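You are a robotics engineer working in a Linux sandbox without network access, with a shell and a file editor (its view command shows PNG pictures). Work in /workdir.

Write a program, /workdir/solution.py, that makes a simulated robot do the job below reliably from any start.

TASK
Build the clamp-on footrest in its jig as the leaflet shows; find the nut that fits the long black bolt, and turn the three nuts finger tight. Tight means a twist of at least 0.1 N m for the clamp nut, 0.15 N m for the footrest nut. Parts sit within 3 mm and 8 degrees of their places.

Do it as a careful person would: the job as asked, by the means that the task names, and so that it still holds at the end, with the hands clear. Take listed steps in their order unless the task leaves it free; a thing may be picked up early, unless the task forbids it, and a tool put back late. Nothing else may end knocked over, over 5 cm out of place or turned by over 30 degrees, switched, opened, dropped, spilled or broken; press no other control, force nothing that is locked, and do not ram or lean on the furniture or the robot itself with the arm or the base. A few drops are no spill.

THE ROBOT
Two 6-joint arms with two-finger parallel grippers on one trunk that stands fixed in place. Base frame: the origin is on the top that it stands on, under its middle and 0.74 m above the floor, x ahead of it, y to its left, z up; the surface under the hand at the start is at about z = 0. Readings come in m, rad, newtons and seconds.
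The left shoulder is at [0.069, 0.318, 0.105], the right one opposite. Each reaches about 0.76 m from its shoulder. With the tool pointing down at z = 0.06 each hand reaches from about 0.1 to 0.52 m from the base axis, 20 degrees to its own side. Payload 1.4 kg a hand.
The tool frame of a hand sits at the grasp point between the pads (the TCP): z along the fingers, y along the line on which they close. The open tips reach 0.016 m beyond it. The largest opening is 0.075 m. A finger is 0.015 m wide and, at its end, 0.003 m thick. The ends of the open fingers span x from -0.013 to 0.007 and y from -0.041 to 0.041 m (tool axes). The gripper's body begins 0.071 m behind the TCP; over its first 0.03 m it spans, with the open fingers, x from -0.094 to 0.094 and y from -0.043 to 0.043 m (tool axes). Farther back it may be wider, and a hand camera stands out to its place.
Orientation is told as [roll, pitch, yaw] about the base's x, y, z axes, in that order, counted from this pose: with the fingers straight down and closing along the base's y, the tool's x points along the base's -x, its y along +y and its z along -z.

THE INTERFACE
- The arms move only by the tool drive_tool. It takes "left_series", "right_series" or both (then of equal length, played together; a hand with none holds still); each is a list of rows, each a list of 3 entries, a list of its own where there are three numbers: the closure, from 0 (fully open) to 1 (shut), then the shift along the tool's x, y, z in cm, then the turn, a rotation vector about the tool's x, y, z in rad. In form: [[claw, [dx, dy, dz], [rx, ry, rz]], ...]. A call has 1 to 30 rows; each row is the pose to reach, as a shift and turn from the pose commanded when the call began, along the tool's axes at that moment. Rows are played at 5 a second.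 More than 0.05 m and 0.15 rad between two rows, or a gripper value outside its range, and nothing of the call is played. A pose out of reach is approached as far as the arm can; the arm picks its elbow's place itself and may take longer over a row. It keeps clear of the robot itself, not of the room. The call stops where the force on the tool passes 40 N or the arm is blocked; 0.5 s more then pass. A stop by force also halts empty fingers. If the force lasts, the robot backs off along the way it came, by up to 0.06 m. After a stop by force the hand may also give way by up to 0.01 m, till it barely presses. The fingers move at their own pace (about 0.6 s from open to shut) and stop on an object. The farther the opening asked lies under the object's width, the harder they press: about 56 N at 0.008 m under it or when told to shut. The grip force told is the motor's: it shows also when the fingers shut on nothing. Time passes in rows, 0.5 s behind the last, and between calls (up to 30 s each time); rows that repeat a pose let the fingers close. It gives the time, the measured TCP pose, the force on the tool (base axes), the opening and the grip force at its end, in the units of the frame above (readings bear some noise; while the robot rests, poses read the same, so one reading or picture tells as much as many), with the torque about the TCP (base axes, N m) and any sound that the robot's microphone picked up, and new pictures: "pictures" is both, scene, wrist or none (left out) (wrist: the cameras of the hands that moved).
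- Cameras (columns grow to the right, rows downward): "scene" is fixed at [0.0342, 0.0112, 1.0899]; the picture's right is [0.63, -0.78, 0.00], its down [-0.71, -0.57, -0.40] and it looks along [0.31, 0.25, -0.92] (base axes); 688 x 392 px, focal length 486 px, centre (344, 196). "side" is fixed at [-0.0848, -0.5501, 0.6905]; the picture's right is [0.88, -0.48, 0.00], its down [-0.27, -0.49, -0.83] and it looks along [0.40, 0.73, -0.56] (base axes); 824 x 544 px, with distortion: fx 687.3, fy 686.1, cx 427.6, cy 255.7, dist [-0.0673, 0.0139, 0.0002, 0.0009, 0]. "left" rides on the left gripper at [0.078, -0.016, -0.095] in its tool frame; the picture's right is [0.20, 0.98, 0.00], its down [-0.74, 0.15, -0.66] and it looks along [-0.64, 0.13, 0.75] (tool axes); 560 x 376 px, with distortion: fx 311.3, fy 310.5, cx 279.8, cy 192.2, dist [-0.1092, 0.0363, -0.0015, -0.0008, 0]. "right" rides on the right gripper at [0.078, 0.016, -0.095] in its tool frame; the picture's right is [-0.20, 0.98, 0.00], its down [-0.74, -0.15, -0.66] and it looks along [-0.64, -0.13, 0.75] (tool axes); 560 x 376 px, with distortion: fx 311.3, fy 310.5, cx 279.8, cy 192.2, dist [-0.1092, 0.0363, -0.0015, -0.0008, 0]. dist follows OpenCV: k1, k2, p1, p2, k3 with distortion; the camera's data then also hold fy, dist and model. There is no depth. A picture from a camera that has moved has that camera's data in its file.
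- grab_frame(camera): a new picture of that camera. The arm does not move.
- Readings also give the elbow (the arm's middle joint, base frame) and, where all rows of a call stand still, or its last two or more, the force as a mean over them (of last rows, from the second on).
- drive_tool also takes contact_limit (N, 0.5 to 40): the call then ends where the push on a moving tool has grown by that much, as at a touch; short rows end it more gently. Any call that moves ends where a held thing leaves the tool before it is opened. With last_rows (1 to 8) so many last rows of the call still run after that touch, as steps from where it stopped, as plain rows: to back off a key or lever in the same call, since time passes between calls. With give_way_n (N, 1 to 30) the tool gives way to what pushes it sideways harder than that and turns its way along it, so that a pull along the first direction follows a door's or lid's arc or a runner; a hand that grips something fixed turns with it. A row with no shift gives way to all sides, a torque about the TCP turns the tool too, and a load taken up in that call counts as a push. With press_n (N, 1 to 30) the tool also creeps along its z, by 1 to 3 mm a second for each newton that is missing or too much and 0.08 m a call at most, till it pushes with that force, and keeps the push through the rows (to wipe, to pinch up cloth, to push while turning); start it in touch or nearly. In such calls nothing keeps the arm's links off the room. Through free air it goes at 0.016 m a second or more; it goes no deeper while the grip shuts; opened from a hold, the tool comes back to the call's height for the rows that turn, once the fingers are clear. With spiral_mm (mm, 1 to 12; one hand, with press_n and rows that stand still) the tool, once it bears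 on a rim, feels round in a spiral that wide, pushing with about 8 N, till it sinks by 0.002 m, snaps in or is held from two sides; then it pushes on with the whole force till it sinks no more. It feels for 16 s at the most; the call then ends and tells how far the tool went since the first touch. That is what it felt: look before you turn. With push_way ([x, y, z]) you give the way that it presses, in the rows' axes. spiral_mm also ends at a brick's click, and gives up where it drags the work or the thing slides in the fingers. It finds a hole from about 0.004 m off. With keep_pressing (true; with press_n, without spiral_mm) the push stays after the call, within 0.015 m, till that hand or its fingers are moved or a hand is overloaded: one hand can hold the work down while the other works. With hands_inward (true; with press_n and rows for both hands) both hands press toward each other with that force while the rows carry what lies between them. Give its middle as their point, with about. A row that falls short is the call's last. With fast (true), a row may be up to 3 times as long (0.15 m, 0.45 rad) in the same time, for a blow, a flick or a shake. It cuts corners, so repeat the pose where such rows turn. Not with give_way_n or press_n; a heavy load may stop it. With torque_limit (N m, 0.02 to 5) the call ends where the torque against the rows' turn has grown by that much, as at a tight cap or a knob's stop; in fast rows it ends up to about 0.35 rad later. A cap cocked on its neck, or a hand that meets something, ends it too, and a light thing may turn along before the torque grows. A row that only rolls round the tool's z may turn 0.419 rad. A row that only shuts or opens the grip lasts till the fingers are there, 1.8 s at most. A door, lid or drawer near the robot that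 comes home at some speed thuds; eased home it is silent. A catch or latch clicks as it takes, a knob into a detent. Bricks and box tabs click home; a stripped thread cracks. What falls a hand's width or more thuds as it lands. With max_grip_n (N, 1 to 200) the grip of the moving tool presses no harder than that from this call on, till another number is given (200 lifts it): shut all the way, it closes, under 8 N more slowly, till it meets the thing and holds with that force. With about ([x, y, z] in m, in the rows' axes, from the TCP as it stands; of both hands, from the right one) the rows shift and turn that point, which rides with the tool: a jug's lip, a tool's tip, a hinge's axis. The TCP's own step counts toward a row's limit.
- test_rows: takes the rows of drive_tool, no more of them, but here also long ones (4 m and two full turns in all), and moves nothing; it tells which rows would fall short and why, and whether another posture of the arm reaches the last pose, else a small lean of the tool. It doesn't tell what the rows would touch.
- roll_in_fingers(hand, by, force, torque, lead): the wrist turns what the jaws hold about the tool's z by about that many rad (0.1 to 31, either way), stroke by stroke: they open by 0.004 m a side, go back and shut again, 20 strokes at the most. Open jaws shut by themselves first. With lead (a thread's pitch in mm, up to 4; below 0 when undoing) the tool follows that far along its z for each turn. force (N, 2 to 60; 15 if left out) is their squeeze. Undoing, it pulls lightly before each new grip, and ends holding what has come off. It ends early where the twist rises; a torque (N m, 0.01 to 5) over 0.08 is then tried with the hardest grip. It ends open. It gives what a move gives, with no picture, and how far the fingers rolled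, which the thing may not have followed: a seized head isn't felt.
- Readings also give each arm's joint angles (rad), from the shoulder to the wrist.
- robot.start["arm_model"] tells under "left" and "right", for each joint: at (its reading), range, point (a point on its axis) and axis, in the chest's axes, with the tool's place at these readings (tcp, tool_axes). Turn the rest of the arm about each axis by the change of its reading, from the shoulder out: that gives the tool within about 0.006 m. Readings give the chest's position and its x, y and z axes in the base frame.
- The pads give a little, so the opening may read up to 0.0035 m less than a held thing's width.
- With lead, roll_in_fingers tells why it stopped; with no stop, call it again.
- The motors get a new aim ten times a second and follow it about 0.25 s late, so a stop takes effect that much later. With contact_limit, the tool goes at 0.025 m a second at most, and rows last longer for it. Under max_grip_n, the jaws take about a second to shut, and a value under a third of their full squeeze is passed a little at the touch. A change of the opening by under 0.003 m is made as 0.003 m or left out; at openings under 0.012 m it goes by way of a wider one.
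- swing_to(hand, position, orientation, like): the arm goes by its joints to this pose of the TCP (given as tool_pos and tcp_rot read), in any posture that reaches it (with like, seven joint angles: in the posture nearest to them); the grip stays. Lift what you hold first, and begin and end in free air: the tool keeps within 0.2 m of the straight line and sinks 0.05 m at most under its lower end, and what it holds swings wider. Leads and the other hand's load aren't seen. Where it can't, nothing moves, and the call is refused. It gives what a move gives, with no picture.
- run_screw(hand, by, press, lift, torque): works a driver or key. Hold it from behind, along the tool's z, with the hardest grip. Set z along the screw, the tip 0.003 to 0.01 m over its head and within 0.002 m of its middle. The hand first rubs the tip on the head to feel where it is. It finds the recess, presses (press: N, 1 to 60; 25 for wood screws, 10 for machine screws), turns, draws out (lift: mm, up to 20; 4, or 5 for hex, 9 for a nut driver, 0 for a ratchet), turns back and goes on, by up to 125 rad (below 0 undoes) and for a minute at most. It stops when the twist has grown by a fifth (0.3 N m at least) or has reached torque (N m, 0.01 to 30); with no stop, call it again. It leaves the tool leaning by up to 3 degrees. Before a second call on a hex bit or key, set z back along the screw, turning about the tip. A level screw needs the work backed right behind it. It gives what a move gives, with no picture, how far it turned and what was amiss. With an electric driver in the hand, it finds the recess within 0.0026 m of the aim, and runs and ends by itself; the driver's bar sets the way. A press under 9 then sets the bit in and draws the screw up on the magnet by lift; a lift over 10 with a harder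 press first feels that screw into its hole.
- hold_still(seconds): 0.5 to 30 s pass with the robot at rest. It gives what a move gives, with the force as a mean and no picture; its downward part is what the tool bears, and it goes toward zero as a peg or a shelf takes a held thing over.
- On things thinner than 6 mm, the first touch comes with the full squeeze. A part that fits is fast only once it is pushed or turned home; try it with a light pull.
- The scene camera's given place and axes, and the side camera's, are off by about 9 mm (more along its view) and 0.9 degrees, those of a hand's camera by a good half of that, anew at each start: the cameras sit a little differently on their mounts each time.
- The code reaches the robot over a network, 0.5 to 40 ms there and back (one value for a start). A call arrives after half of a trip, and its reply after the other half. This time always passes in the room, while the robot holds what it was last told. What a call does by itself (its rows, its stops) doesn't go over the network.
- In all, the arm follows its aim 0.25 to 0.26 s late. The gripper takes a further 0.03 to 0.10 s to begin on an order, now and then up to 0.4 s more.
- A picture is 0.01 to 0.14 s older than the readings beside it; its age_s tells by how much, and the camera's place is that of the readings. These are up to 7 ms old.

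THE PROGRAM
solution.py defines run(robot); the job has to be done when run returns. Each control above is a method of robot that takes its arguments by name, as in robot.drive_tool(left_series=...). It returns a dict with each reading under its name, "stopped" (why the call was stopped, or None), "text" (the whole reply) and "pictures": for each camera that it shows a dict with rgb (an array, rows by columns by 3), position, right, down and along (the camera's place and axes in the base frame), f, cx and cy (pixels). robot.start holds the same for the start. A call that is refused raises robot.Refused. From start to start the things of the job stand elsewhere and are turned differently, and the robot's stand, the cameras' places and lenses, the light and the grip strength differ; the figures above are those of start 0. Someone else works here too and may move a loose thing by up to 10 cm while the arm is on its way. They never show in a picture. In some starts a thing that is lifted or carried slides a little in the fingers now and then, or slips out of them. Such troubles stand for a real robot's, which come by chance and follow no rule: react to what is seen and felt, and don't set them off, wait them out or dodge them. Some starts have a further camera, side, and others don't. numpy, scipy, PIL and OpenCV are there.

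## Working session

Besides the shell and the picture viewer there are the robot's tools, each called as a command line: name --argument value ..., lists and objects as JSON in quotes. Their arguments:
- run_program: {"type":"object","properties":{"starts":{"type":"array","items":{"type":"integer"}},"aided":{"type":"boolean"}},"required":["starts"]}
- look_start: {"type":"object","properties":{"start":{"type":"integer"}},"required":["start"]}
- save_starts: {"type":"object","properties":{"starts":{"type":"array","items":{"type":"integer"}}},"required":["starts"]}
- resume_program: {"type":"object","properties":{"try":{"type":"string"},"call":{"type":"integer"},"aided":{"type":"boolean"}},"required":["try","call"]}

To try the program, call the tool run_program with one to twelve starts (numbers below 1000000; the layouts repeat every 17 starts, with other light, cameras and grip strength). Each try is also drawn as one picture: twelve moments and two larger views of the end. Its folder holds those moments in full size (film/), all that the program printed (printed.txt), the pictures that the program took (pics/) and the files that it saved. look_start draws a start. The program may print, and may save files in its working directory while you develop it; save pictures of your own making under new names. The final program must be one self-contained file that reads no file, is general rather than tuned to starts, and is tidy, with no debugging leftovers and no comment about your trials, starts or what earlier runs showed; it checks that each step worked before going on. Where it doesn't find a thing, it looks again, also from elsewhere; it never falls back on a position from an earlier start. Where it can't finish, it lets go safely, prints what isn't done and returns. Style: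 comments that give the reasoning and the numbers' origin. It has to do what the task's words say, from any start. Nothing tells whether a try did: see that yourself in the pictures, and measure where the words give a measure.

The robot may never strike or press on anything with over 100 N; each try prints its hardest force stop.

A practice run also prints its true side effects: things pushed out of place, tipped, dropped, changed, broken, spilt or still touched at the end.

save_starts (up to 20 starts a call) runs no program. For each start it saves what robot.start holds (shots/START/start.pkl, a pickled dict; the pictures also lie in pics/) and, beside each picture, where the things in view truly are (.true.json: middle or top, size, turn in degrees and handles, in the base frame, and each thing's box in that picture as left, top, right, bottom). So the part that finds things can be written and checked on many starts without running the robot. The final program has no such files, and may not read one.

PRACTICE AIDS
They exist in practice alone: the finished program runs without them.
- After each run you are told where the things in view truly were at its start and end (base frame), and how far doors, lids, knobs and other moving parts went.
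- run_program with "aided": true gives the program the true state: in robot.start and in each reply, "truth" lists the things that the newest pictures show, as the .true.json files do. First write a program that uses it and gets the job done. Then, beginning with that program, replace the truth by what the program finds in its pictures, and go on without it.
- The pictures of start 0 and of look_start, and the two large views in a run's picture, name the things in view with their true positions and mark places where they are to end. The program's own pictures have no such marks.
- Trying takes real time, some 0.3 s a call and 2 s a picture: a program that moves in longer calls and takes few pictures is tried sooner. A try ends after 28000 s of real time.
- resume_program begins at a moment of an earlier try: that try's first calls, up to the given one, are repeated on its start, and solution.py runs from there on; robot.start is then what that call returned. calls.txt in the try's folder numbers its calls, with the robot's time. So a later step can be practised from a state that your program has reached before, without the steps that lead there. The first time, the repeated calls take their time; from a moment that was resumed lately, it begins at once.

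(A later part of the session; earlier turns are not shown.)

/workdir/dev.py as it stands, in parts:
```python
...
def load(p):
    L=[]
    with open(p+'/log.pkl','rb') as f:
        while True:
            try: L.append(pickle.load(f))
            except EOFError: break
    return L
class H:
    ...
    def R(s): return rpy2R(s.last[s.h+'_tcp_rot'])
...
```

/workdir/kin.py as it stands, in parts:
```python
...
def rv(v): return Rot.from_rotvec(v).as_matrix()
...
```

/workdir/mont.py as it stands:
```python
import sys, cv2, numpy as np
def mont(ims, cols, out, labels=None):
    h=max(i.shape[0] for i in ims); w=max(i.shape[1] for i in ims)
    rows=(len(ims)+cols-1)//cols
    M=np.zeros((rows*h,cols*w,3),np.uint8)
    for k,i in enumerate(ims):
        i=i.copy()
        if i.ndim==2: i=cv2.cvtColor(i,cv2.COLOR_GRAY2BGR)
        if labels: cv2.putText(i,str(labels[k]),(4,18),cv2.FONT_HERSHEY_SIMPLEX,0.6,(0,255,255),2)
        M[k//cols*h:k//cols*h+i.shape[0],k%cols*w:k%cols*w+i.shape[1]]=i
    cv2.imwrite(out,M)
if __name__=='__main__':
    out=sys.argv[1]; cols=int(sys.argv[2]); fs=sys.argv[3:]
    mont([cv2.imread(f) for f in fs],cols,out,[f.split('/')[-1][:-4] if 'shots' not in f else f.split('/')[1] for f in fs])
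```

View /workdir/v/a.png

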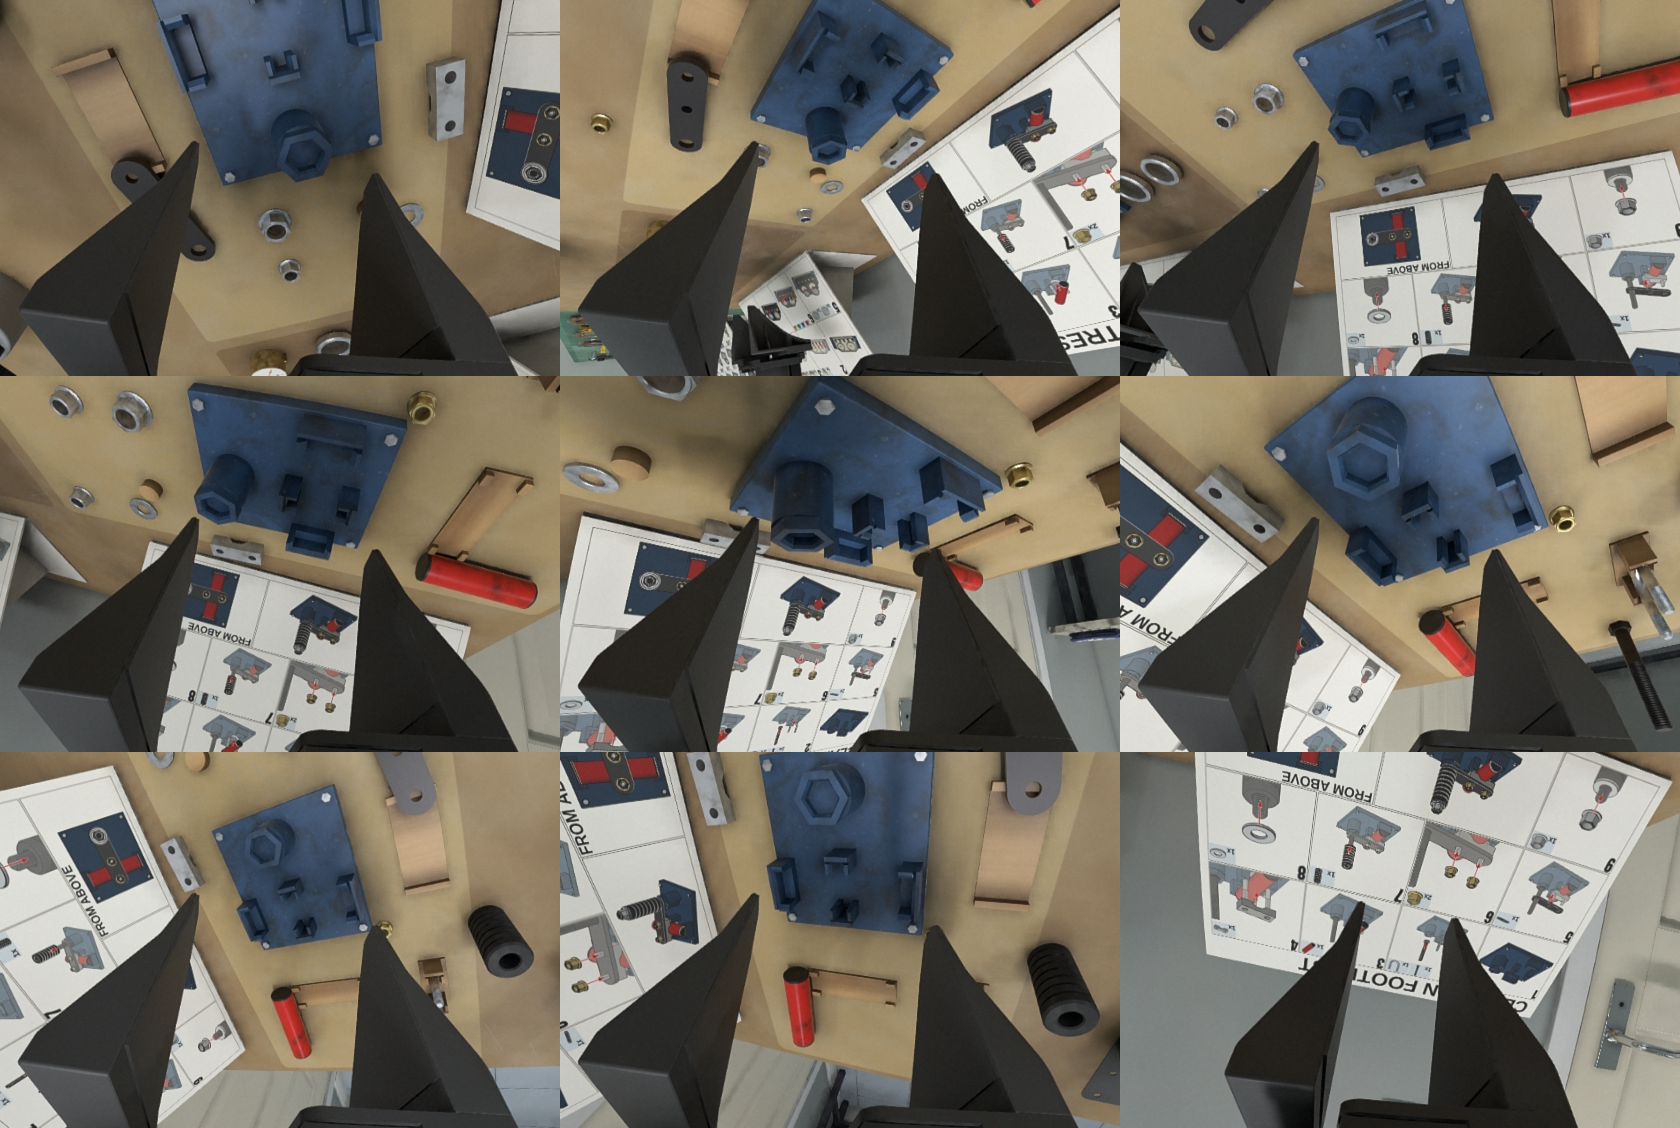

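```bash
cd /workdir; cat > vis.py <<'E'
import numpy as np, cv2
from kin import *
class Cam:
    def __init__(s,pic):
        s.rgb=pic['rgb']; s.t=np.array(pic['position'],float)
        s.R=Rot.from_matrix(np.array([pic['right'],pic['down'],pic['along']],float).T).as_matrix()
        s.K=np.array([[pic['f'],0,pic['cx']],[0,pic.get('fy',pic['f']),pic['cy']],[0,0,1.]]); s.d=np.array(pic.get('dist',np.zeros(5)),float)
    def projc(s,c):
        x=c[...,0]/c[...,2]; y=c[...,1]/c[...,2]; r2=x*x+y*y; k1,k2,p1,p2,k3=s.d
        g=1+k1*r2+k2*r2*r2
        u=x*g+2*p1*x*y+p2*(r2+2*x*x); v=y*g+p1*(r2+2*y*y)+2*p2*x*y
        return np.stack([s.K[0,0]*u+s.K[0,2],s.K[1,1]*v+s.K[1,2]],-1)
    def proj(s,P): return s.projc((np.asarray(P,float)-s.t)@s.R)
    def ray(s,uv):
        n=cv2.undistortPointsIter(np.array(uv,float).reshape(-1,1,2),s.K,s.d,None,None,(3,30,1e-9)).reshape(-1,2)
        return np.c_[n,np.ones(len(n))]@s.R.T
    def onz(s,uv,z):
        d=s.ray(uv); return s.t+d*((z-s.t[2])/d[:,2])[:,None]
E
cat > t.py <<'E'
from dev import *
from vis import *
from mont import mont
from scipy import ndimage as ndi
L=load('runs/003_start2')
V=[]
for name,k,r in L:
    if 'left_joint angles' in r: last=r
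    if name=='grab_frame': V.append((Cam(r['pictures']['left']),last))
V=V[:37]
np.set_printoptions(precision=3,suppress=True,linewidth=200)
obs=[]
for i,(c,last) in enumerate(V):
    f=c.rgb.astype(float); b=(f[...,2]-f[...,0])/(f[...,2]+f[...,0]+10)
    m=b>0.2
    l,n=ndi.label(m); big=l==np.argmax(np.bincount(l.ravel())[1:])+1
    holes=ndi.binary_fill_holes(big)&~big
    l,n=ndi.label(holes); out=[]
    for j in range(1,n+1):
        mm=l==j
        if mm.sum()>25 and f[mm].mean()>90:
            uv=np.array(ndi.center_of_mass(mm))[::-1]; out.append((uv,c.onz(uv,0.01)[0]))
    obs.append(out)
    if i<12: print(i,[o[1][:2] for o in out])
pickle.dump((V,obs),open('v/jigviews.pkl','wb'))
ims=[cv2.resize(V[i][0].rgb[y:y+230,x:x+300,::-1],None,fx=3.3,fy=3.3,interpolation=cv2.INTER_CUBIC) for i,x,y in[(0,130,0),(20,140,0),(28,160,0),(16,160,0)]]
ims=[np.clip(255*(i/255.)**0.6*1.15,0,255).astype(np.uint8) for i in ims]
mont(ims,2,'v/a.png')
E
python3 t.py
```

```text
0 []
1 []
2 [array([0.29 , 0.198])]
3 []
4 []
5 []
6 []
7 []
8 []
9 [array([0.285, 0.208])]
10 []
11 [array([0.279, 0.094])]
```

View /workdir/v/a.png

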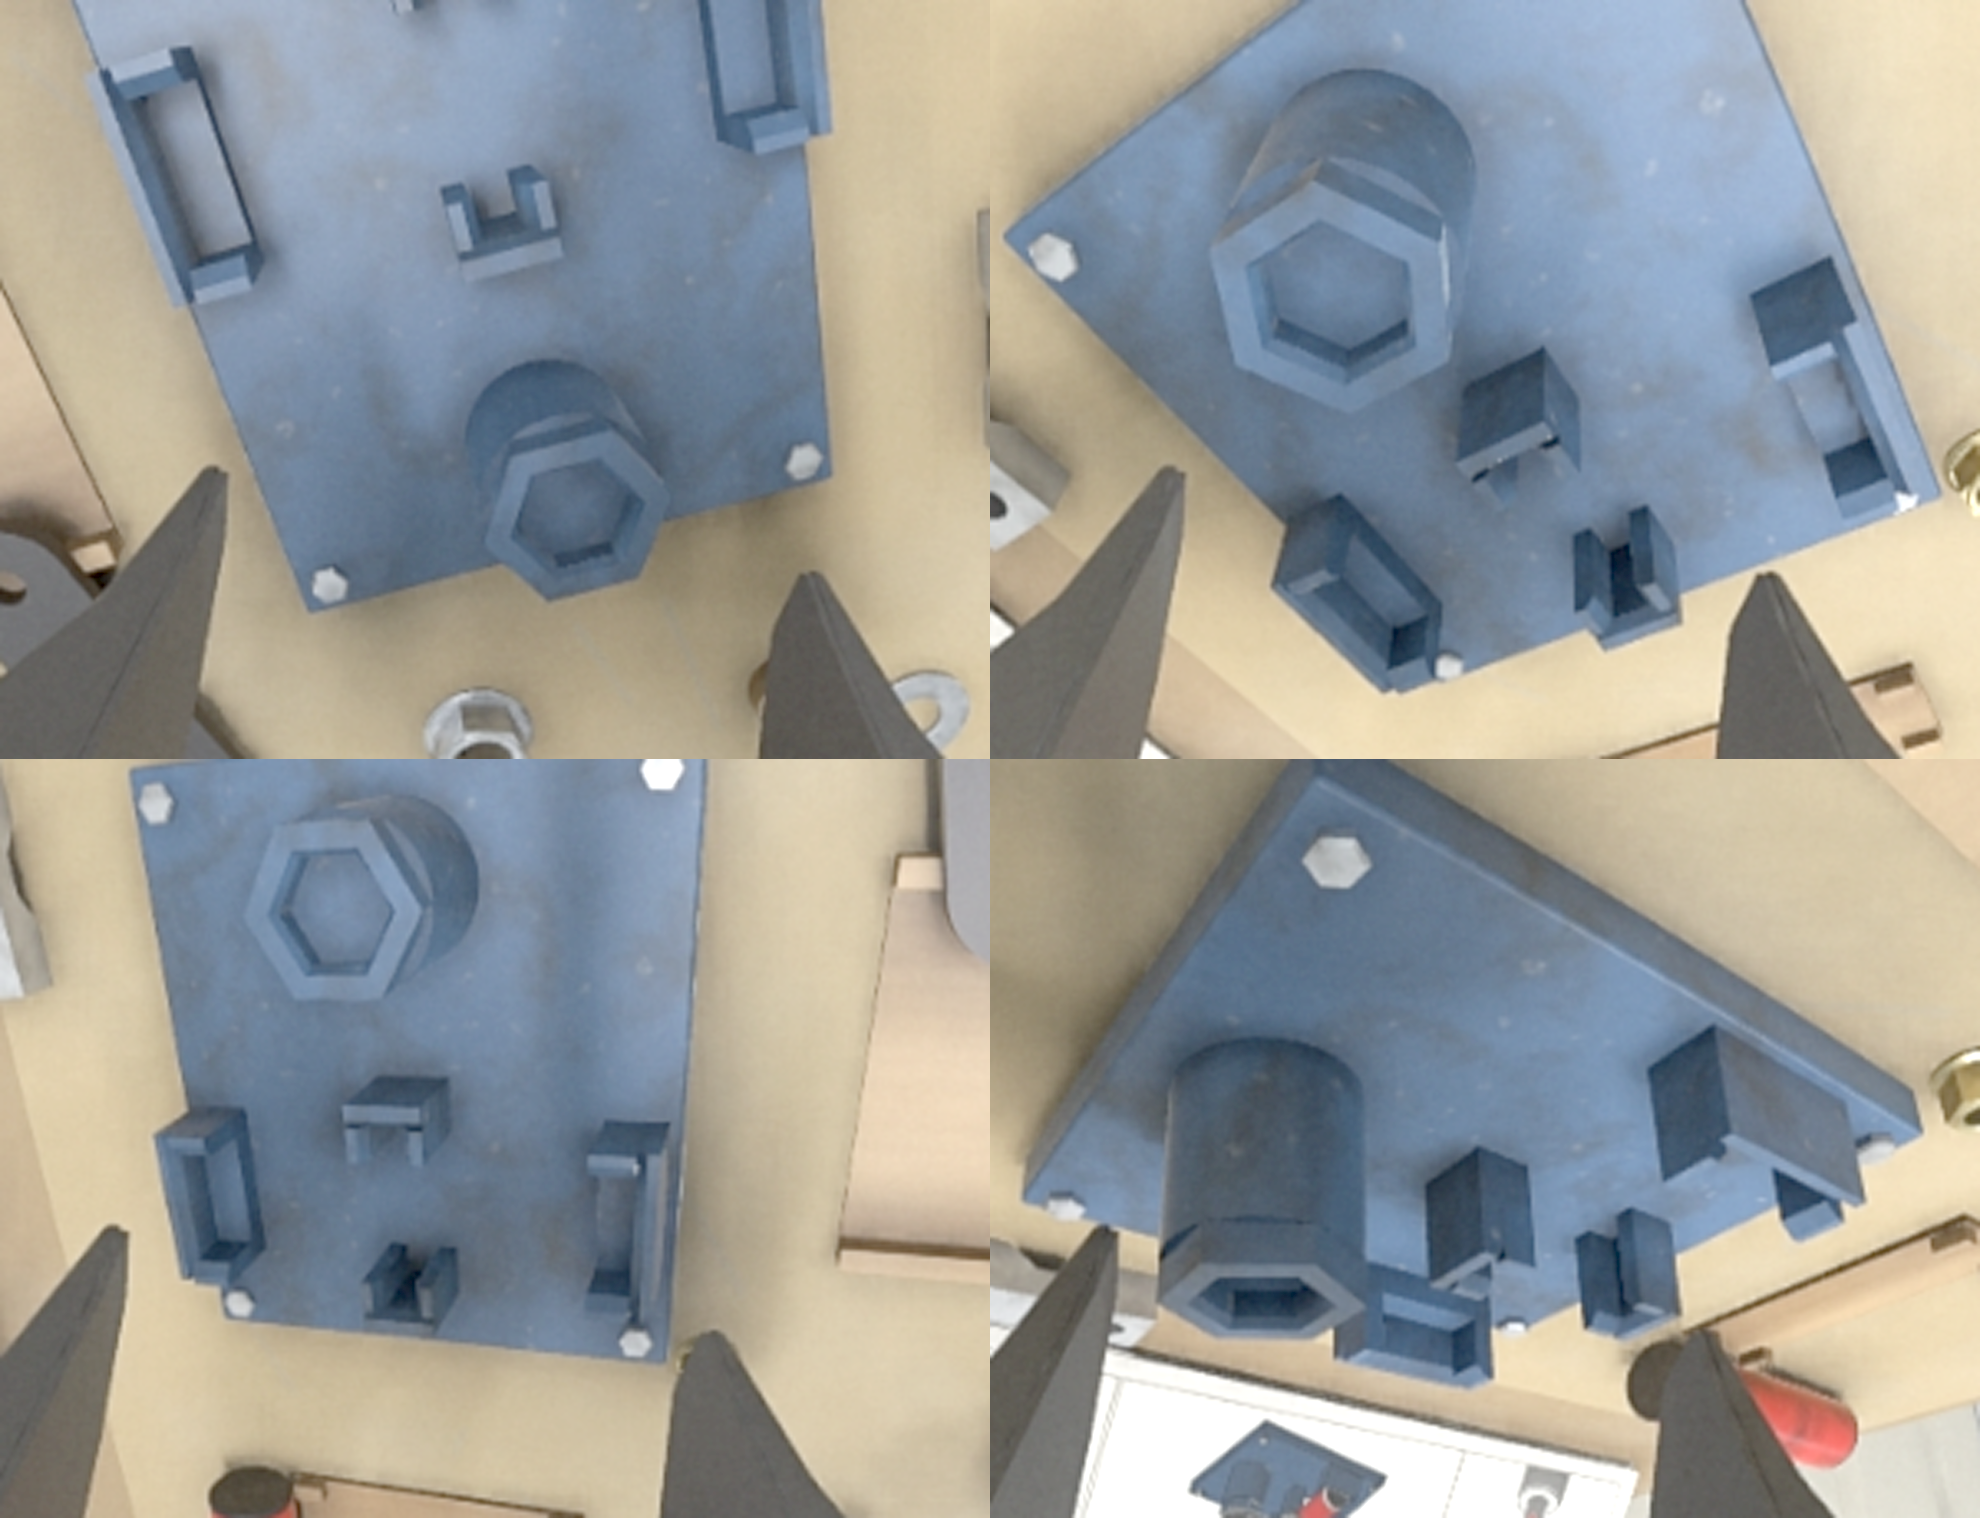

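```bash
cd /workdir; cat > t.py <<'E'
from dev import *
from vis import *
from scipy.optimize import least_squares
V,_=pickle.load(open('v/jigviews.pkl','rb'))
np.set_printoptions(precision=1,suppress=True,linewidth=200)
pan={0:(130,0,0),20:(140,990,0),28:(160,0,759),16:(160,990,759)}
A={0:dict(cNR=(310,612),cFR=(830,476),sNR=(329,584),sFR=(803,460),ho=[(527,441),(615,424),(670,497),(637,580),(547,601),(486,525)],hi=[(543,468),(605,456),(645,505),(620,565),(555,580),(512,527)],
   fRbN=(465,280),fRbF=(563,257),crNL=(88,73),crNR=(174,306),crFR=(830,133),fRsN=(442,187),fRsF=(535,166),crNsR=(256,290)),
 20:dict(cFR=(1004,238),sFR=(1052,257),sFL=(1448,665),cNL=(1940,493),ho=[(1316,181),(1440,238),(1449,358),(1347,412),(1235,367),(1212,252)],hi=[(1322,221),(1408,261),(1419,344),(1345,384),(1262,348),(1246,264)],
   fRbF=(1459,463),fRbN=(1547,419),fR0N=(1544,348),crFR=(1272,585),crFL=(1388,693),crNR=(1852,322),crN0R=(1831,258),crN0Ri=(1752,294),fLbF=(1603,649),fLbN=(1683,622),fL0N=(1647,507),fL0F=(1576,532),crF0Ri=(1340,495)),
 28:dict(cFR=(131,771),sFR=(155,802),sNR=(661,773),sFL=(239,1304),sNL=(634,1341),cNL=(666,1363),cFL=(224,1318),ho=[(287,824),(376,817),(423,907),(381,998),(296,999),(247,911)],hi=[(302,850),(363,847),(396,909),(367,974),(308,973),(273,910)],
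   fRbF=(344,1104),fRbN=(420,1104),fR0N=(448,1078),crFR=(156,1134),crFL=(181,1277),crF0Ri=(245,1109),crN0R=(669,1123),crN0Ri=(604,1122),fL0N=(457,1248)),
 16:dict(sNR=(1337,862),sFR=(1066,1206),sFL=(1515,1328),sNL=(1875,1147),cFR=(1025,1198),cNL=(1920,1135),ho=[(1162,1302),(1210,1265),(1320,1264),(1362,1301),(1310,1337),(1213,1337)],
   fR0N=(1481,1148),fRbN=(1480,1252),fRbF=(1433,1283),crN0R=(1716,1027),crN0Ri=(1649,1066),crNR=(1729,1136),crNL=(1864,1196),fL0N=(1631,1209),fL0F=(1578,1236),crFL=(1483,1386),crFR=(1335,1358))}
def uv(i,p): x0,X,Y=pan[i]; return np.array([(p[0]-X+.5)/3.3-.5+x0,(p[1]-Y+.5)/3.3-.5])
names=sorted({k for a in A.values() for k in a if k not in('ho','hi') and not(k[0] in'cs' and len(k)==3)})
names=[n for n in names if sum(n in a for a in A.values())>1]
def unpack(x):
    g=x[:10]; cams=x[10:34].reshape(4,6); P=x[34:].reshape(-1,3); return g,cams,P
def res(x):
    g,cams,P=unpack(x); a,b,sa,sb,sz,hx,hy,hz,ro,ri=g; r=[]
    for (i,an),cp in zip(A.items(),cams):
        c=V[i][0]; R=rv(cp[3:])@c.R; t=c.t+cp[:3]-[0.345,0.135,0]
        pr=lambda p:c.projc((np.array(p)-t)@R)
        for k,p in an.items():
            if k in('ho','hi'):
                rr=ro if k=='ho' else ri; an_=np.arange(6)*np.pi/3
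                q=pr(np.c_[hx+rr*np.cos(an_),hy+rr*np.sin(an_),np.full(6,hz)])
                o=np.array([uv(i,z) for z in p]); qm=q-q.mean(0); om=o-o.mean(0)
                for z,zm in zip(o,om): r+=list(q[np.argmax(qm@zm/np.linalg.norm(qm,axis=1))]-z)
            elif k in names: r+=list(pr(P[names.index(k)])-uv(i,p))
            elif len(k)==3:
                sx=1 if k[1]=='F' else -1; sy=1 if k[2]=='L' else -1
                r+=list(pr([sx*a,sy*b,0.008] if k[0]=='c' else [sx*sa,sy*sb,sz])-uv(i,p))
    r+=list(((cams[:,:3]-cams[:,:3].mean(0))/0.01).ravel())
    return np.array(r)
x0=np.r_[0.06,0.07,0.055,0.065,0.01,0,-0.04,0.045,0.019,0.013,np.zeros(24),np.tile([0,0.02,0.02],len(names))]
s=least_squares(res,x0,loss='soft_l1',x_scale=0.01)
g,cams,P=unpack(s.x); print(np.sqrt(np.mean(s.fun**2)),g*1000); print(cams[:,:3]*1000,np.degrees(cams[:,3:]))
for n,p in zip(names,P): print(n,p*1000)
E
python3 t.py
```

```text
0.9459180339858075 [ 61.4  69.7  54.3  62.7  11.1  -0.4 -43.6  49.8  17.2  12.3]
[[-30.9  -6.4  -8.4]
 [  3.3  -9.8 -17. ]
 [  8.3  -5.8  -9.8]
 [  1.3 -14.6 -12.2]] [[-0.6 -7.3  7. ]
 [ 0.8 -6.6  5.3]
 [ 1.  -4.3  6.7]
 [-3.5 -6.4  3.4]]
crF0Ri [44.1  7.1 10.2]
crFL [57.5 45.8 30.7]
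crFR [57.9  6.8 30.4]
crN0R [-59.3   7.2  10. ]
crN0Ri [-44.9   7.5   8.9]
crNL [-59.6  44.2  30.1]
crNR [-59.    6.3  31.3]
fL0F [ 7.2 40.7 10. ]
fL0N [-9.1 41.1 10.5]
fR0N [-8.9 -1.6  9.8]
fRbF [ 7.6 -2.2 33. ]
fRbN [-9.5 -2.4 32.9]
```

```bash
cd /workdir; cat > edge.py <<'E'
import numpy as np, cv2
from scipy.spatial import ConvexHull
from scipy import ndimage as ndi
from vis import *
MM=1e-3
def ring(r,z,n=24,x=0,y=0,a0=0):
    a=a0+np.arange(n)*2*np.pi/n
    return np.c_[x+r*np.cos(a),y+r*np.sin(a),np.full(n,float(z))]
def box(x0,x1,y0,y1,z0,z1): return np.array([[x,y,z] for x in(x0,x1) for y in(y0,y1) for z in(z0,z1)],float)
def cyl(r,z0,z1,n=24,r1=None,**k): return np.vstack([ring(r,z0,n,**k),ring(r if r1 is None else r1,z1,n,**k)])
class Shape:
    """solids: point sets (convex hulls); loops: (closed polyline, normal) painted on them. mm"""
    def __init__(s,solids,loops=(),step=2.0):
        s.V=np.vstack(list(solids)+[l[0] for l in loops])*MM; s.planes=[]; s.ball=[]; E=[]; o=0
        for k,pts in enumerate(solids):
            h=ConvexHull(pts*MM); eq=h.equations
            s.planes.append(np.unique(eq.round(6),axis=0)); c=(pts.max(0)+pts.min(0))/2; s.ball.append(np.r_[c,np.linalg.norm(pts-c,axis=1).max()]*MM)
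            for f,(tri,nb) in enumerate(zip(h.simplices,h.neighbors)):
                for j in range(3):
                    g=nb[j]
                    if g>f and eq[f,:3]@eq[g,:3]<0.9999:
                        a,b=np.delete(tri,j); E.append((o+a,o+b,k,*eq[f,:3],*eq[g,:3]))
            o+=len(pts)
        for k,(pts,n) in enumerate(loops):
            for j in range(len(pts)): E.append((o+j,o+(j+1)%len(pts),-1-k,*n,*n))
            o+=len(pts)
        E=np.array(E); i,j=E[:,0].astype(int),E[:,1].astype(int)
        cnt=np.maximum(1,np.round(np.linalg.norm(s.V[i]-s.V[j],axis=1)/(step*MM))).astype(int)
        e=np.repeat(np.arange(len(E)),cnt); s.lam=np.concatenate([(np.arange(c)+.5)/c for c in cnt])
        s.i,s.j,s.own=i[e],j[e],E[e,2].astype(int); s.n1,s.n2=E[e,3:6],E[e,6:9]
        s.sharp=((s.n1*s.n2).sum(1)<0.8)|(s.own<0)
        s.P=s.pts(s.V); s.T=s.V[s.j]-s.V[s.i]; s.T/=np.linalg.norm(s.T,axis=1)[:,None]
        s.ball=np.array(s.ball)
    def pts(s,V): return V[s.i]+(V[s.j]-V[s.i])*s.lam[:,None]
    def hides(s,eye,P,grow=-0.15*MM):
        d=P-eye; L=np.linalg.norm(d,axis=1); u=d/L[:,None]; hid=np.zeros(len(P),bool)
        for pl,b in zip(s.planes,s.ball):
            w=b[:3]-eye; k=np.nonzero((w@w-(u@w)**2<(b[3]+max(grow,0))**2)&~hid)[0]
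            if not len(k): continue
            h=pl[:,:3]@eye+pl[:,3]-grow; dn=u[k]@pl[:,:3].T
            t=-h/np.where(np.abs(dn)<1e-9,1e-9,dn)
            t0=np.where(dn<0,t,0).max(1); t1=np.where(dn>=0,t,9).min(1)
            hid[k]=(t0<t1)&(t0<L[k])
        return hid
    def seen(s,eye):
        v=eye-s.P; v/=np.linalg.norm(v,axis=1)[:,None]; a,b=(v*s.n1).sum(1),(v*s.n2).sum(1)
        k=np.nonzero(np.where(s.sharp,np.maximum(a,b)>0.05,a*b<0))[0]
        return k[~s.hides(eye,s.P[k])]
def prep(rgb):
    f=np.sqrt(rgb.astype(np.float32)+8)*16
    L=f.mean(2)
    return np.dstack([L,(f[...,0]-f[...,2])*0.5,(f[...,1]-L)*1.0])
def profiles(img,uv,n,rng,step=0.5):
    """gradient along n at offsets -rng..rng; (N,M,3)"""
    o=np.arange(-rng-1,rng+1.01,step); t=np.c_[-n[:,1],n[:,0]]; acc=0
    for a in(-1.2,0,1.2):
        p=(uv+a*t)[:,None,:]+o[None,:,None]*n[:,None,:]
        acc=acc+cv2.remap(img,p[...,0].astype(np.float32),p[...,1].astype(np.float32),cv2.INTER_CUBIC,borderMode=cv2.BORDER_REPLICATE)
    k=int(round(1/step))
    return o[k:-k],(acc[:,2*k:]-acc[:,:-2*k])/6
def match(img,uv,n,rng):
    o,g=profiles(img,uv,n,rng); m=np.linalg.norm(g,axis=2)
    pk=np.zeros_like(m,bool); pk[:,1:-1]=(m[:,1:-1]>=m[:,:-2])&(m[:,1:-1]>m[:,2:])
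    sc=np.where(pk,m/(m+4)*np.exp(-0.5*(o/(0.8*rng))**2),0); j=sc.argmax(1).clip(1,len(o)-2); r=np.arange(len(m))
    a,b,c=m[r,j-1],m[r,j],m[r,j+1]
    d=o[j]+0.5*(o[1]-o[0])*np.clip((a-c)/np.minimum(a-2*b+c,-1e-6),-1,1)
    return d,np.where(sc.max(1)>0,b*b/(b*b+9),0)
def normals(c,R,t,P,T):
    uv=c.projc((P-t)@R); d=c.projc((P+T*1e-4-t)@R)-uv; d/=np.linalg.norm(d,axis=1)[:,None]+1e-12
    return uv,np.c_[-d[:,1],d[:,0]]
def inside(c,R,t,P,m=3):
    x=(P-t)@R; uv=c.projc(x); h,w=c.rgb.shape[:2]
    return (x[:,2]>0.02)&(np.abs(x[:,:2]).max(1)<1.3*x[:,2])&(uv[:,0]>m)&(uv[:,0]<w-1-m)&(uv[:,1]>m)&(uv[:,1]<h-1-m)
def draw(rgb,uvs,sc=3,crop=None,gam=0.65):
    im=cv2.resize(rgb[...,::-1],None,fx=sc,fy=sc,interpolation=cv2.INTER_CUBIC); im=np.clip(255*(im/255.)**gam,0,255).astype(np.uint8)
    for uv,col in uvs:
        for p in (np.asarray(uv)+.5)*sc-.5:
            if np.abs(p).max()<1e4: cv2.circle(im,(int(round(p[0]*8)),int(round(p[1]*8))),8,col,-1,cv2.LINE_AA,3)
    if crop: x0,y0,x1,y1=[int(v*sc) for v in crop]; im=im[max(y0,0):y1,max(x0,0):x1]
    return im
E
cat > jigfit.py <<'E'
from dev import *
from edge import *
from mont import mont
from scipy.optimize import least_squares
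np.set_printoptions(precision=2,suppress=True,linewidth=200)
G=dict(a=60.5,b=69.5,h=10,sa=54,sb=63,sr=3.5,sh=11.5,hy=-43,pr=17,ph=43,hr=17.2,hz=50,hir=12.4,hfr=11,hfz=44,
  uy=25.5,cb1=59,cb0=56,cw=19.2,cz=30.5,ci=45,csi=15,csz=27,fb1=27.7,fb0=24.5,fw=8.5,fz=33,fi=15.3,fsi=5.3,fsz=29)
def jig(g):
    globals().update(g); S=[box(-a,a,-b,b,0,h),cyl(pr,h,ph,32,y=hy),cyl(hr,ph,hz,6,y=hy)]
    for sx in(-1,1):
        for sy in(-1,1):
            S.append(cyl(sr,h,sh,6,x=sx*sa,y=sy*sb))
            S.append(box(sx*ci,sx*cb0,uy+sy*csi,uy+sy*cw,h,csz))
            S.append(box(sx*fsi,sx*fw,uy+sy*fi,uy+sy*fb0,h,fsz))
        S.append(box(sx*cb0,sx*cb1,uy-cw,uy+cw,h,cz))
        S.append(box(-fw,fw,uy+sx*fb0,uy+sx*fb1,h,fz))
    return S,[(ring(hir,hz,6,y=hy),(0,0,1))]
def verts(g): S,L=jig(g); return np.vstack(S+[l[0] for l in L])*MM
def bluemask(rgb):
    f=rgb.astype(float); return (f[...,2]-f[...,0])/(f[...,2]+f[...,0]+10)
if __name__=='__main__':
    V,_=pickle.load(open('v/jigviews.pkl','rb'))
    fm=ndi.binary_dilation(np.max([v[0].rgb.max(2) for v in V],0)<110,iterations=5)
    sh=Shape(*jig(G)); poses=[]
    imgs=[prep(v[0].rgb) for v in V]
    def data(i,R,t,sh,rng):
        c=V[i][0]; k=sh.seen(t); k=k[inside(c,R,t,sh.P[k])]
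        uv,n=normals(c,R,t,sh.P[k],sh.T[k]); ok=~fm[uv[:,1].astype(int),uv[:,0].astype(int)]; k,uv,n=k[ok],uv[ok],n[ok]
        d,w=match(imgs[i],uv,n,rng); return k,uv,n,d,w
    def jpose(c,R,t,P,uv,n):
        return np.array([((c.projc((P-t-e[:3])@(rv(e[3:])@R))-uv)*n).sum(1)/1e-6 for e in np.eye(6)*1e-6]).T
    from scipy.optimize import minimize
    for i,(c,last) in enumerate(V):
        R=rv(np.radians([0,-6,5.5]))@c.R; t=c.t+[-0.345,-0.145,-0.012]
        m=(bluemask(c.rgb)>0.1); l,n=ndi.label(m); m=ndi.binary_fill_holes(l==np.argmax(np.bincount(l.ravel())[1:])+1).astype(np.float32)
        def cost(x):
            im=np.zeros(m.shape,np.uint8); Rx=rv(np.r_[x[3:]]*0.003)@R
            for sld in jig(G)[0][:3]:
                cv2.fillConvexPoly(im,cv2.convexHull((c.projc((sld*MM-t-x[:3]*MM)@Rx)*8).astype(np.int32)),1,8,3)
            return np.abs(im-m)[~fm].sum()
        x=np.zeros(6)
        for rep in range(3): x=minimize(cost,x,method='Nelder-Mead',options=dict(initial_simplex=np.vstack([x,x+np.eye(6)*10]),maxfev=400)).x
        R=rv(x[3:]*0.003)@R; t=t+x[:3]*MM
        for rng in(8,6,4,3,3,2,2):
            k,uv,n,d,w=data(i,R,t,sh,rng); J=jpose(c,R,t,sh.P[k],uv,n); x=np.zeros(6)
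            for it in range(5):
                ww=w/(1+((d-J@x)/(rng/4))**2); x=np.linalg.solve(J.T@(J*ww[:,None]),J.T@(ww*d))
            R=rv(x[3:])@R; t=t+x[:3]
        poses.append([R,t])
    keys=[k for k in G if k not in('b',)]
    for outer in range(14):
        rng=3 if outer<6 else 2
        sh=Shape(*jig(G)); dP=[(sh.pts(verts({**G,kk:G[kk]+1e-3}))-sh.P) for kk in keys]; D=[]
        for i,(R,t) in enumerate(poses):
            c=V[i][0]; k,uv,n,d,w=data(i,R,t,sh,rng)
            J=np.zeros((len(k),len(keys)+6*len(V))); J[:,:len(keys)]=np.array([((c.projc((sh.P[k]+q[k]-t)@R)-uv)*n).sum(1)/1e-3 for q in dP]).T
            J[:,len(keys)+6*i:len(keys)+6*i+6]=jpose(c,R,t,sh.P[k],uv,n); D.append((J,d,w))
        J,d,w=[np.concatenate(z) for z in zip(*D)]; x=np.zeros(J.shape[1])
        for it in range(4):
            ww=w/(1+((d-J@x)/(rng/5))**2); x=np.linalg.solve(J.T@(J*ww[:,None])+np.eye(len(x))*1e-3,J.T@(ww*d))
        for kk,v in zip(keys,x): G[kk]+=v
        for i,p in enumerate(poses): y=x[len(keys)+6*i:][:6]; p[0]=rv(y[3:])@p[0]; p[1]=p[1]+y[:3]
    print({k:round(float(v),2) for k,v in G.items()}); print([round(float(np.median(np.abs(z[1][z[2]>0.5]))),2) for z in D])
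    pickle.dump((G,poses),open('v/jigposes.pkl','wb'))
    ims=[]
    for i,x0 in[(0,130),(20,140),(28,160),(16,160)]:
        R,t=poses[i]; k,uv,n,d,w=data(i,R,t,sh,2); ims.append(draw(V[i][0].rgb,[(uv,(0,0,255))],3.3,(x0,0,x0+300,230)))
    mont(ims,2,'v/a.png')
E
time python3 jigfit.py
```

```text
Traceback (most recent call last):
  File "/workdir/jigfit.py", line 45, in <module>
    k,uv,n,d,w=data(i,R,t,sh,rng); J=jpose(c,R,t,sh.P[k],uv,n); x=np.zeros(6)
               ~~~~^^^^^^^^^^^^^^
  File "/workdir/jigfit.py", line 27, in data
    c=V[i][0]; k=sh.seen(t); k=k[inside(c,R,t,sh.P[k])]
                 ^^^^^^^
AttributeError: 'float' object has no attribute 'seen'

real	0m1.312s
user	0m1.304s
sys	0m0.146s
```

View /workdir/v/a.png

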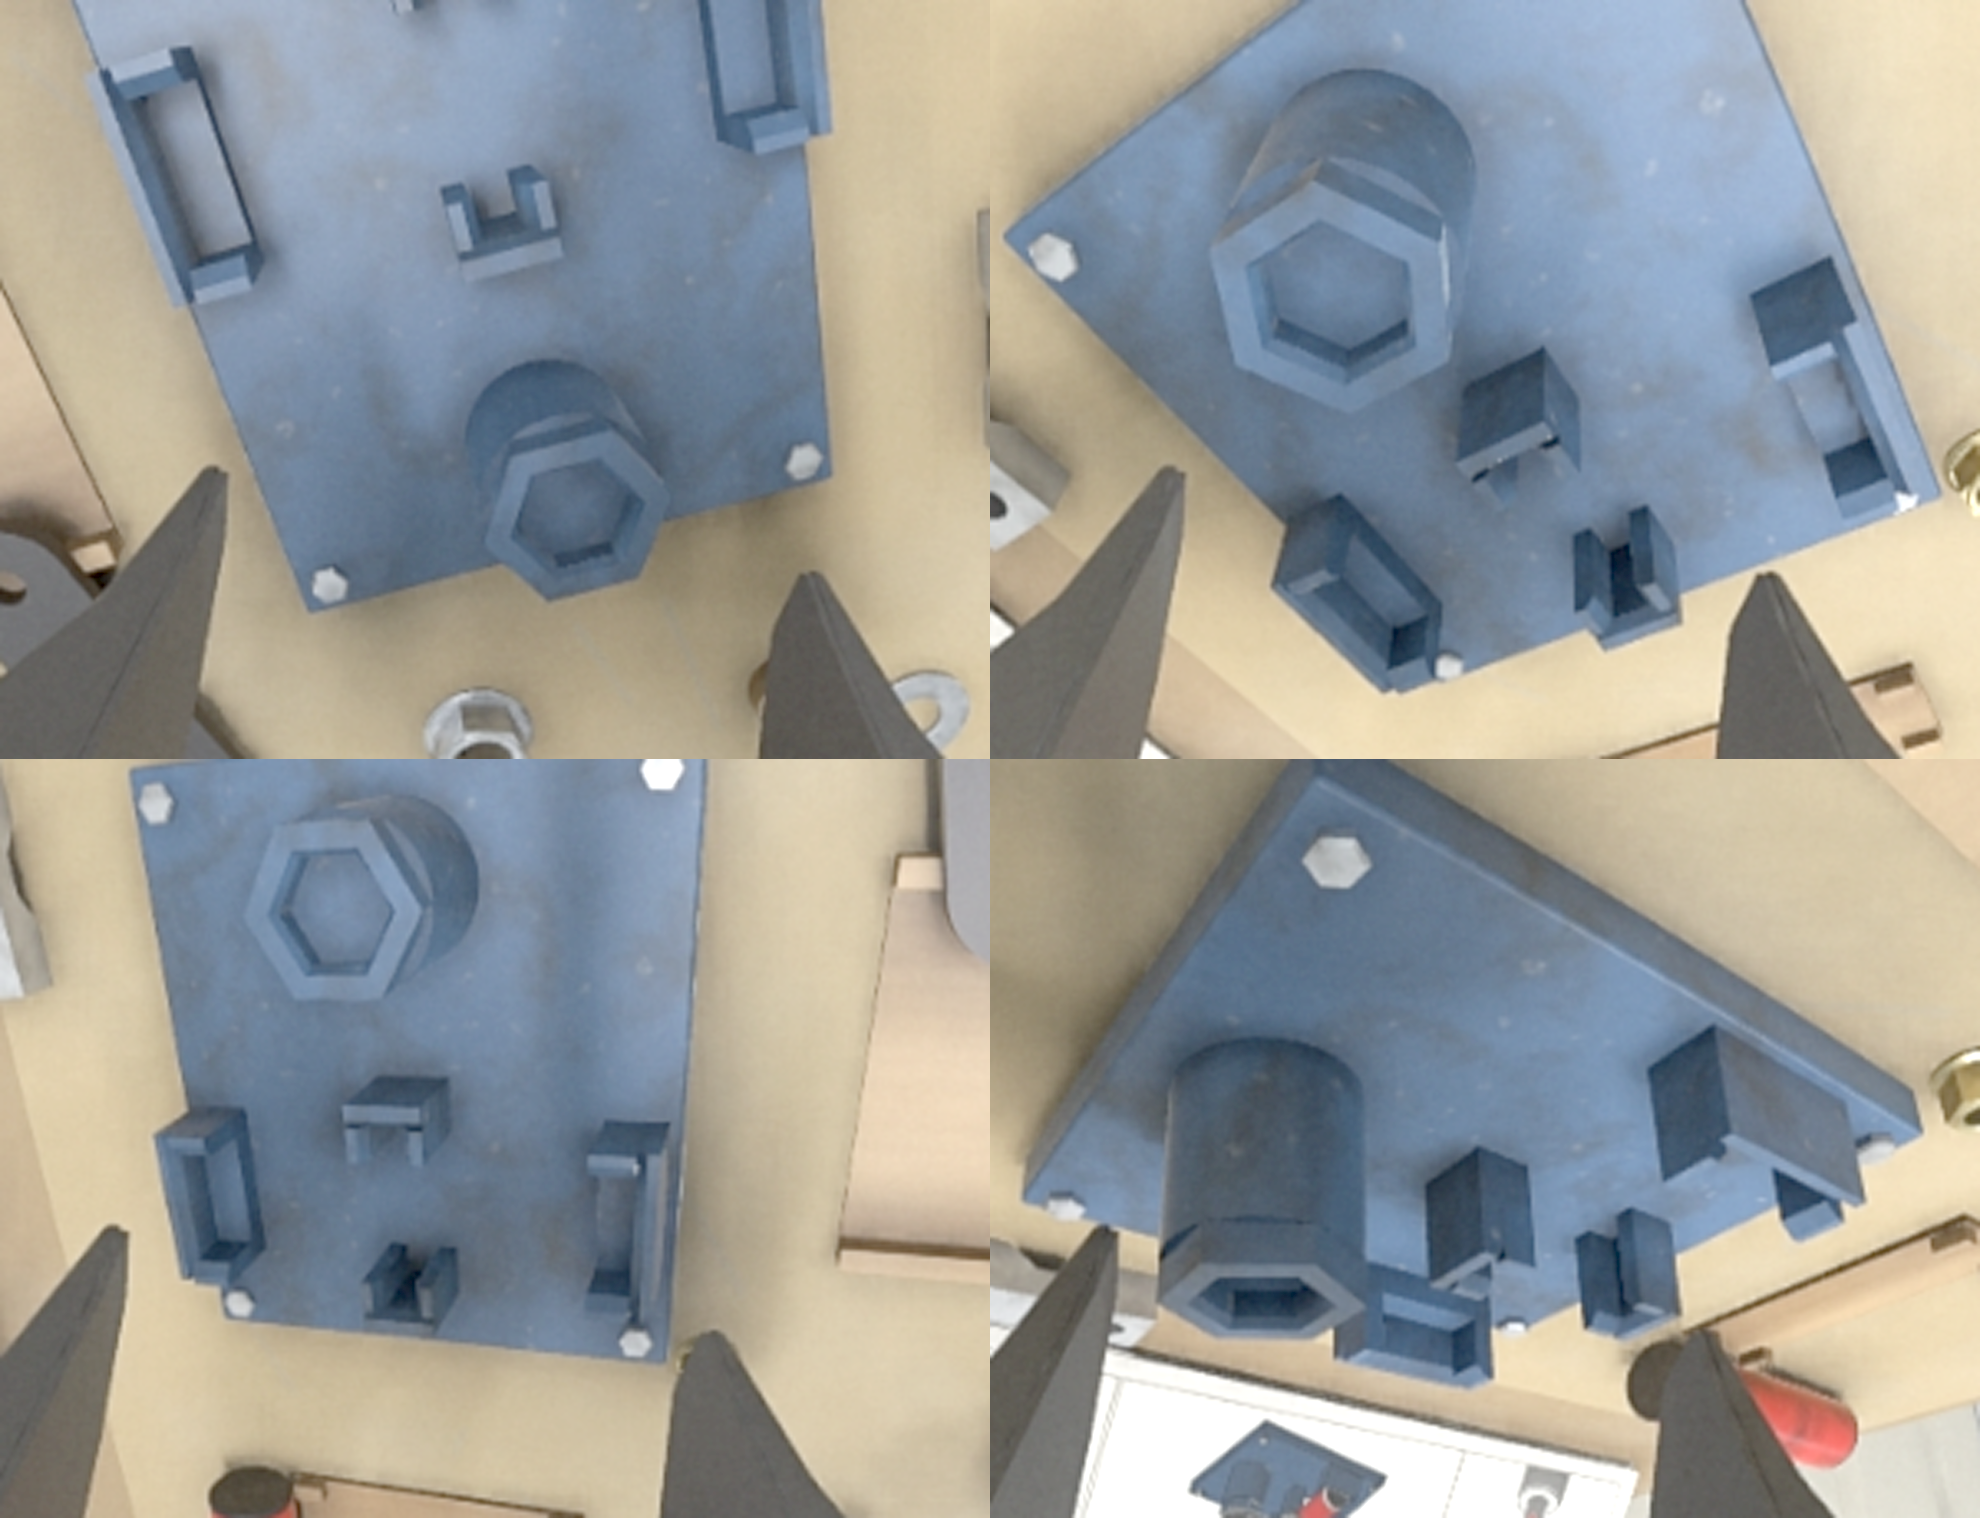

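```bash
cd /workdir; python3 - <<'E'
s=open('jigfit.py').read()
s=s.replace("def jig(g):\n    globals().update(g); S=","def jig(g):\n    a,b,h,sa,sb,sr,sh,hy,pr,ph,hr,hz,hir,hfr,hfz,uy,cb1,cb0,cw,cz,ci,csi,csz,fb1,fb0,fw,fz,fi,fsi,fsz=g.values()\n    S=")
s=s.replace("3.3,(x0,0,x0+300,230)","2.4,(x0,0,x0+300,210)")
open('jigfit.py','w').write(s)
E
time python3 jigfit.py
```

```text
{'a': 61.33, 'b': 69.5, 'h': 10.7, 'sa': 53.9, 'sb': 62.13, 'sr': 4.13, 'sh': 13.89, 'hy': -42.91, 'pr': 17.24, 'ph': 44.12, 'hr': 17.32, 'hz': 51.34, 'hir': 12.39, 'hfr': 11.0, 'hfz': 44.0, 'uy': 26.45, 'cb1': 58.69, 'cb0': 56.24, 'cw': 19.25, 'cz': 32.11, 'ci': 44.38, 'csi': 13.99, 'csz': 31.35, 'fb1': 27.96, 'fb0': 24.47, 'fw': 8.57, 'fz': 34.03, 'fi': 14.93, 'fsi': 4.18, 'fsz': 31.21}
[0.17, 0.17, 0.24, 0.16, 0.15, 0.14, 0.14, 0.17, 0.18, 0.17, 0.2, 0.17, 0.18, 0.19, 0.19, 0.21, 0.21, 0.23, 0.19, 0.19, 0.23, 0.17, 0.19, 0.17, 0.25, 0.19, 0.16, 0.19, 0.2, 0.23, 0.18, 0.16, 0.18, 0.16, 0.16, 0.17, 0.18]
real	0m24.258s
user	0m28.344s
sys	0m0.674s
```

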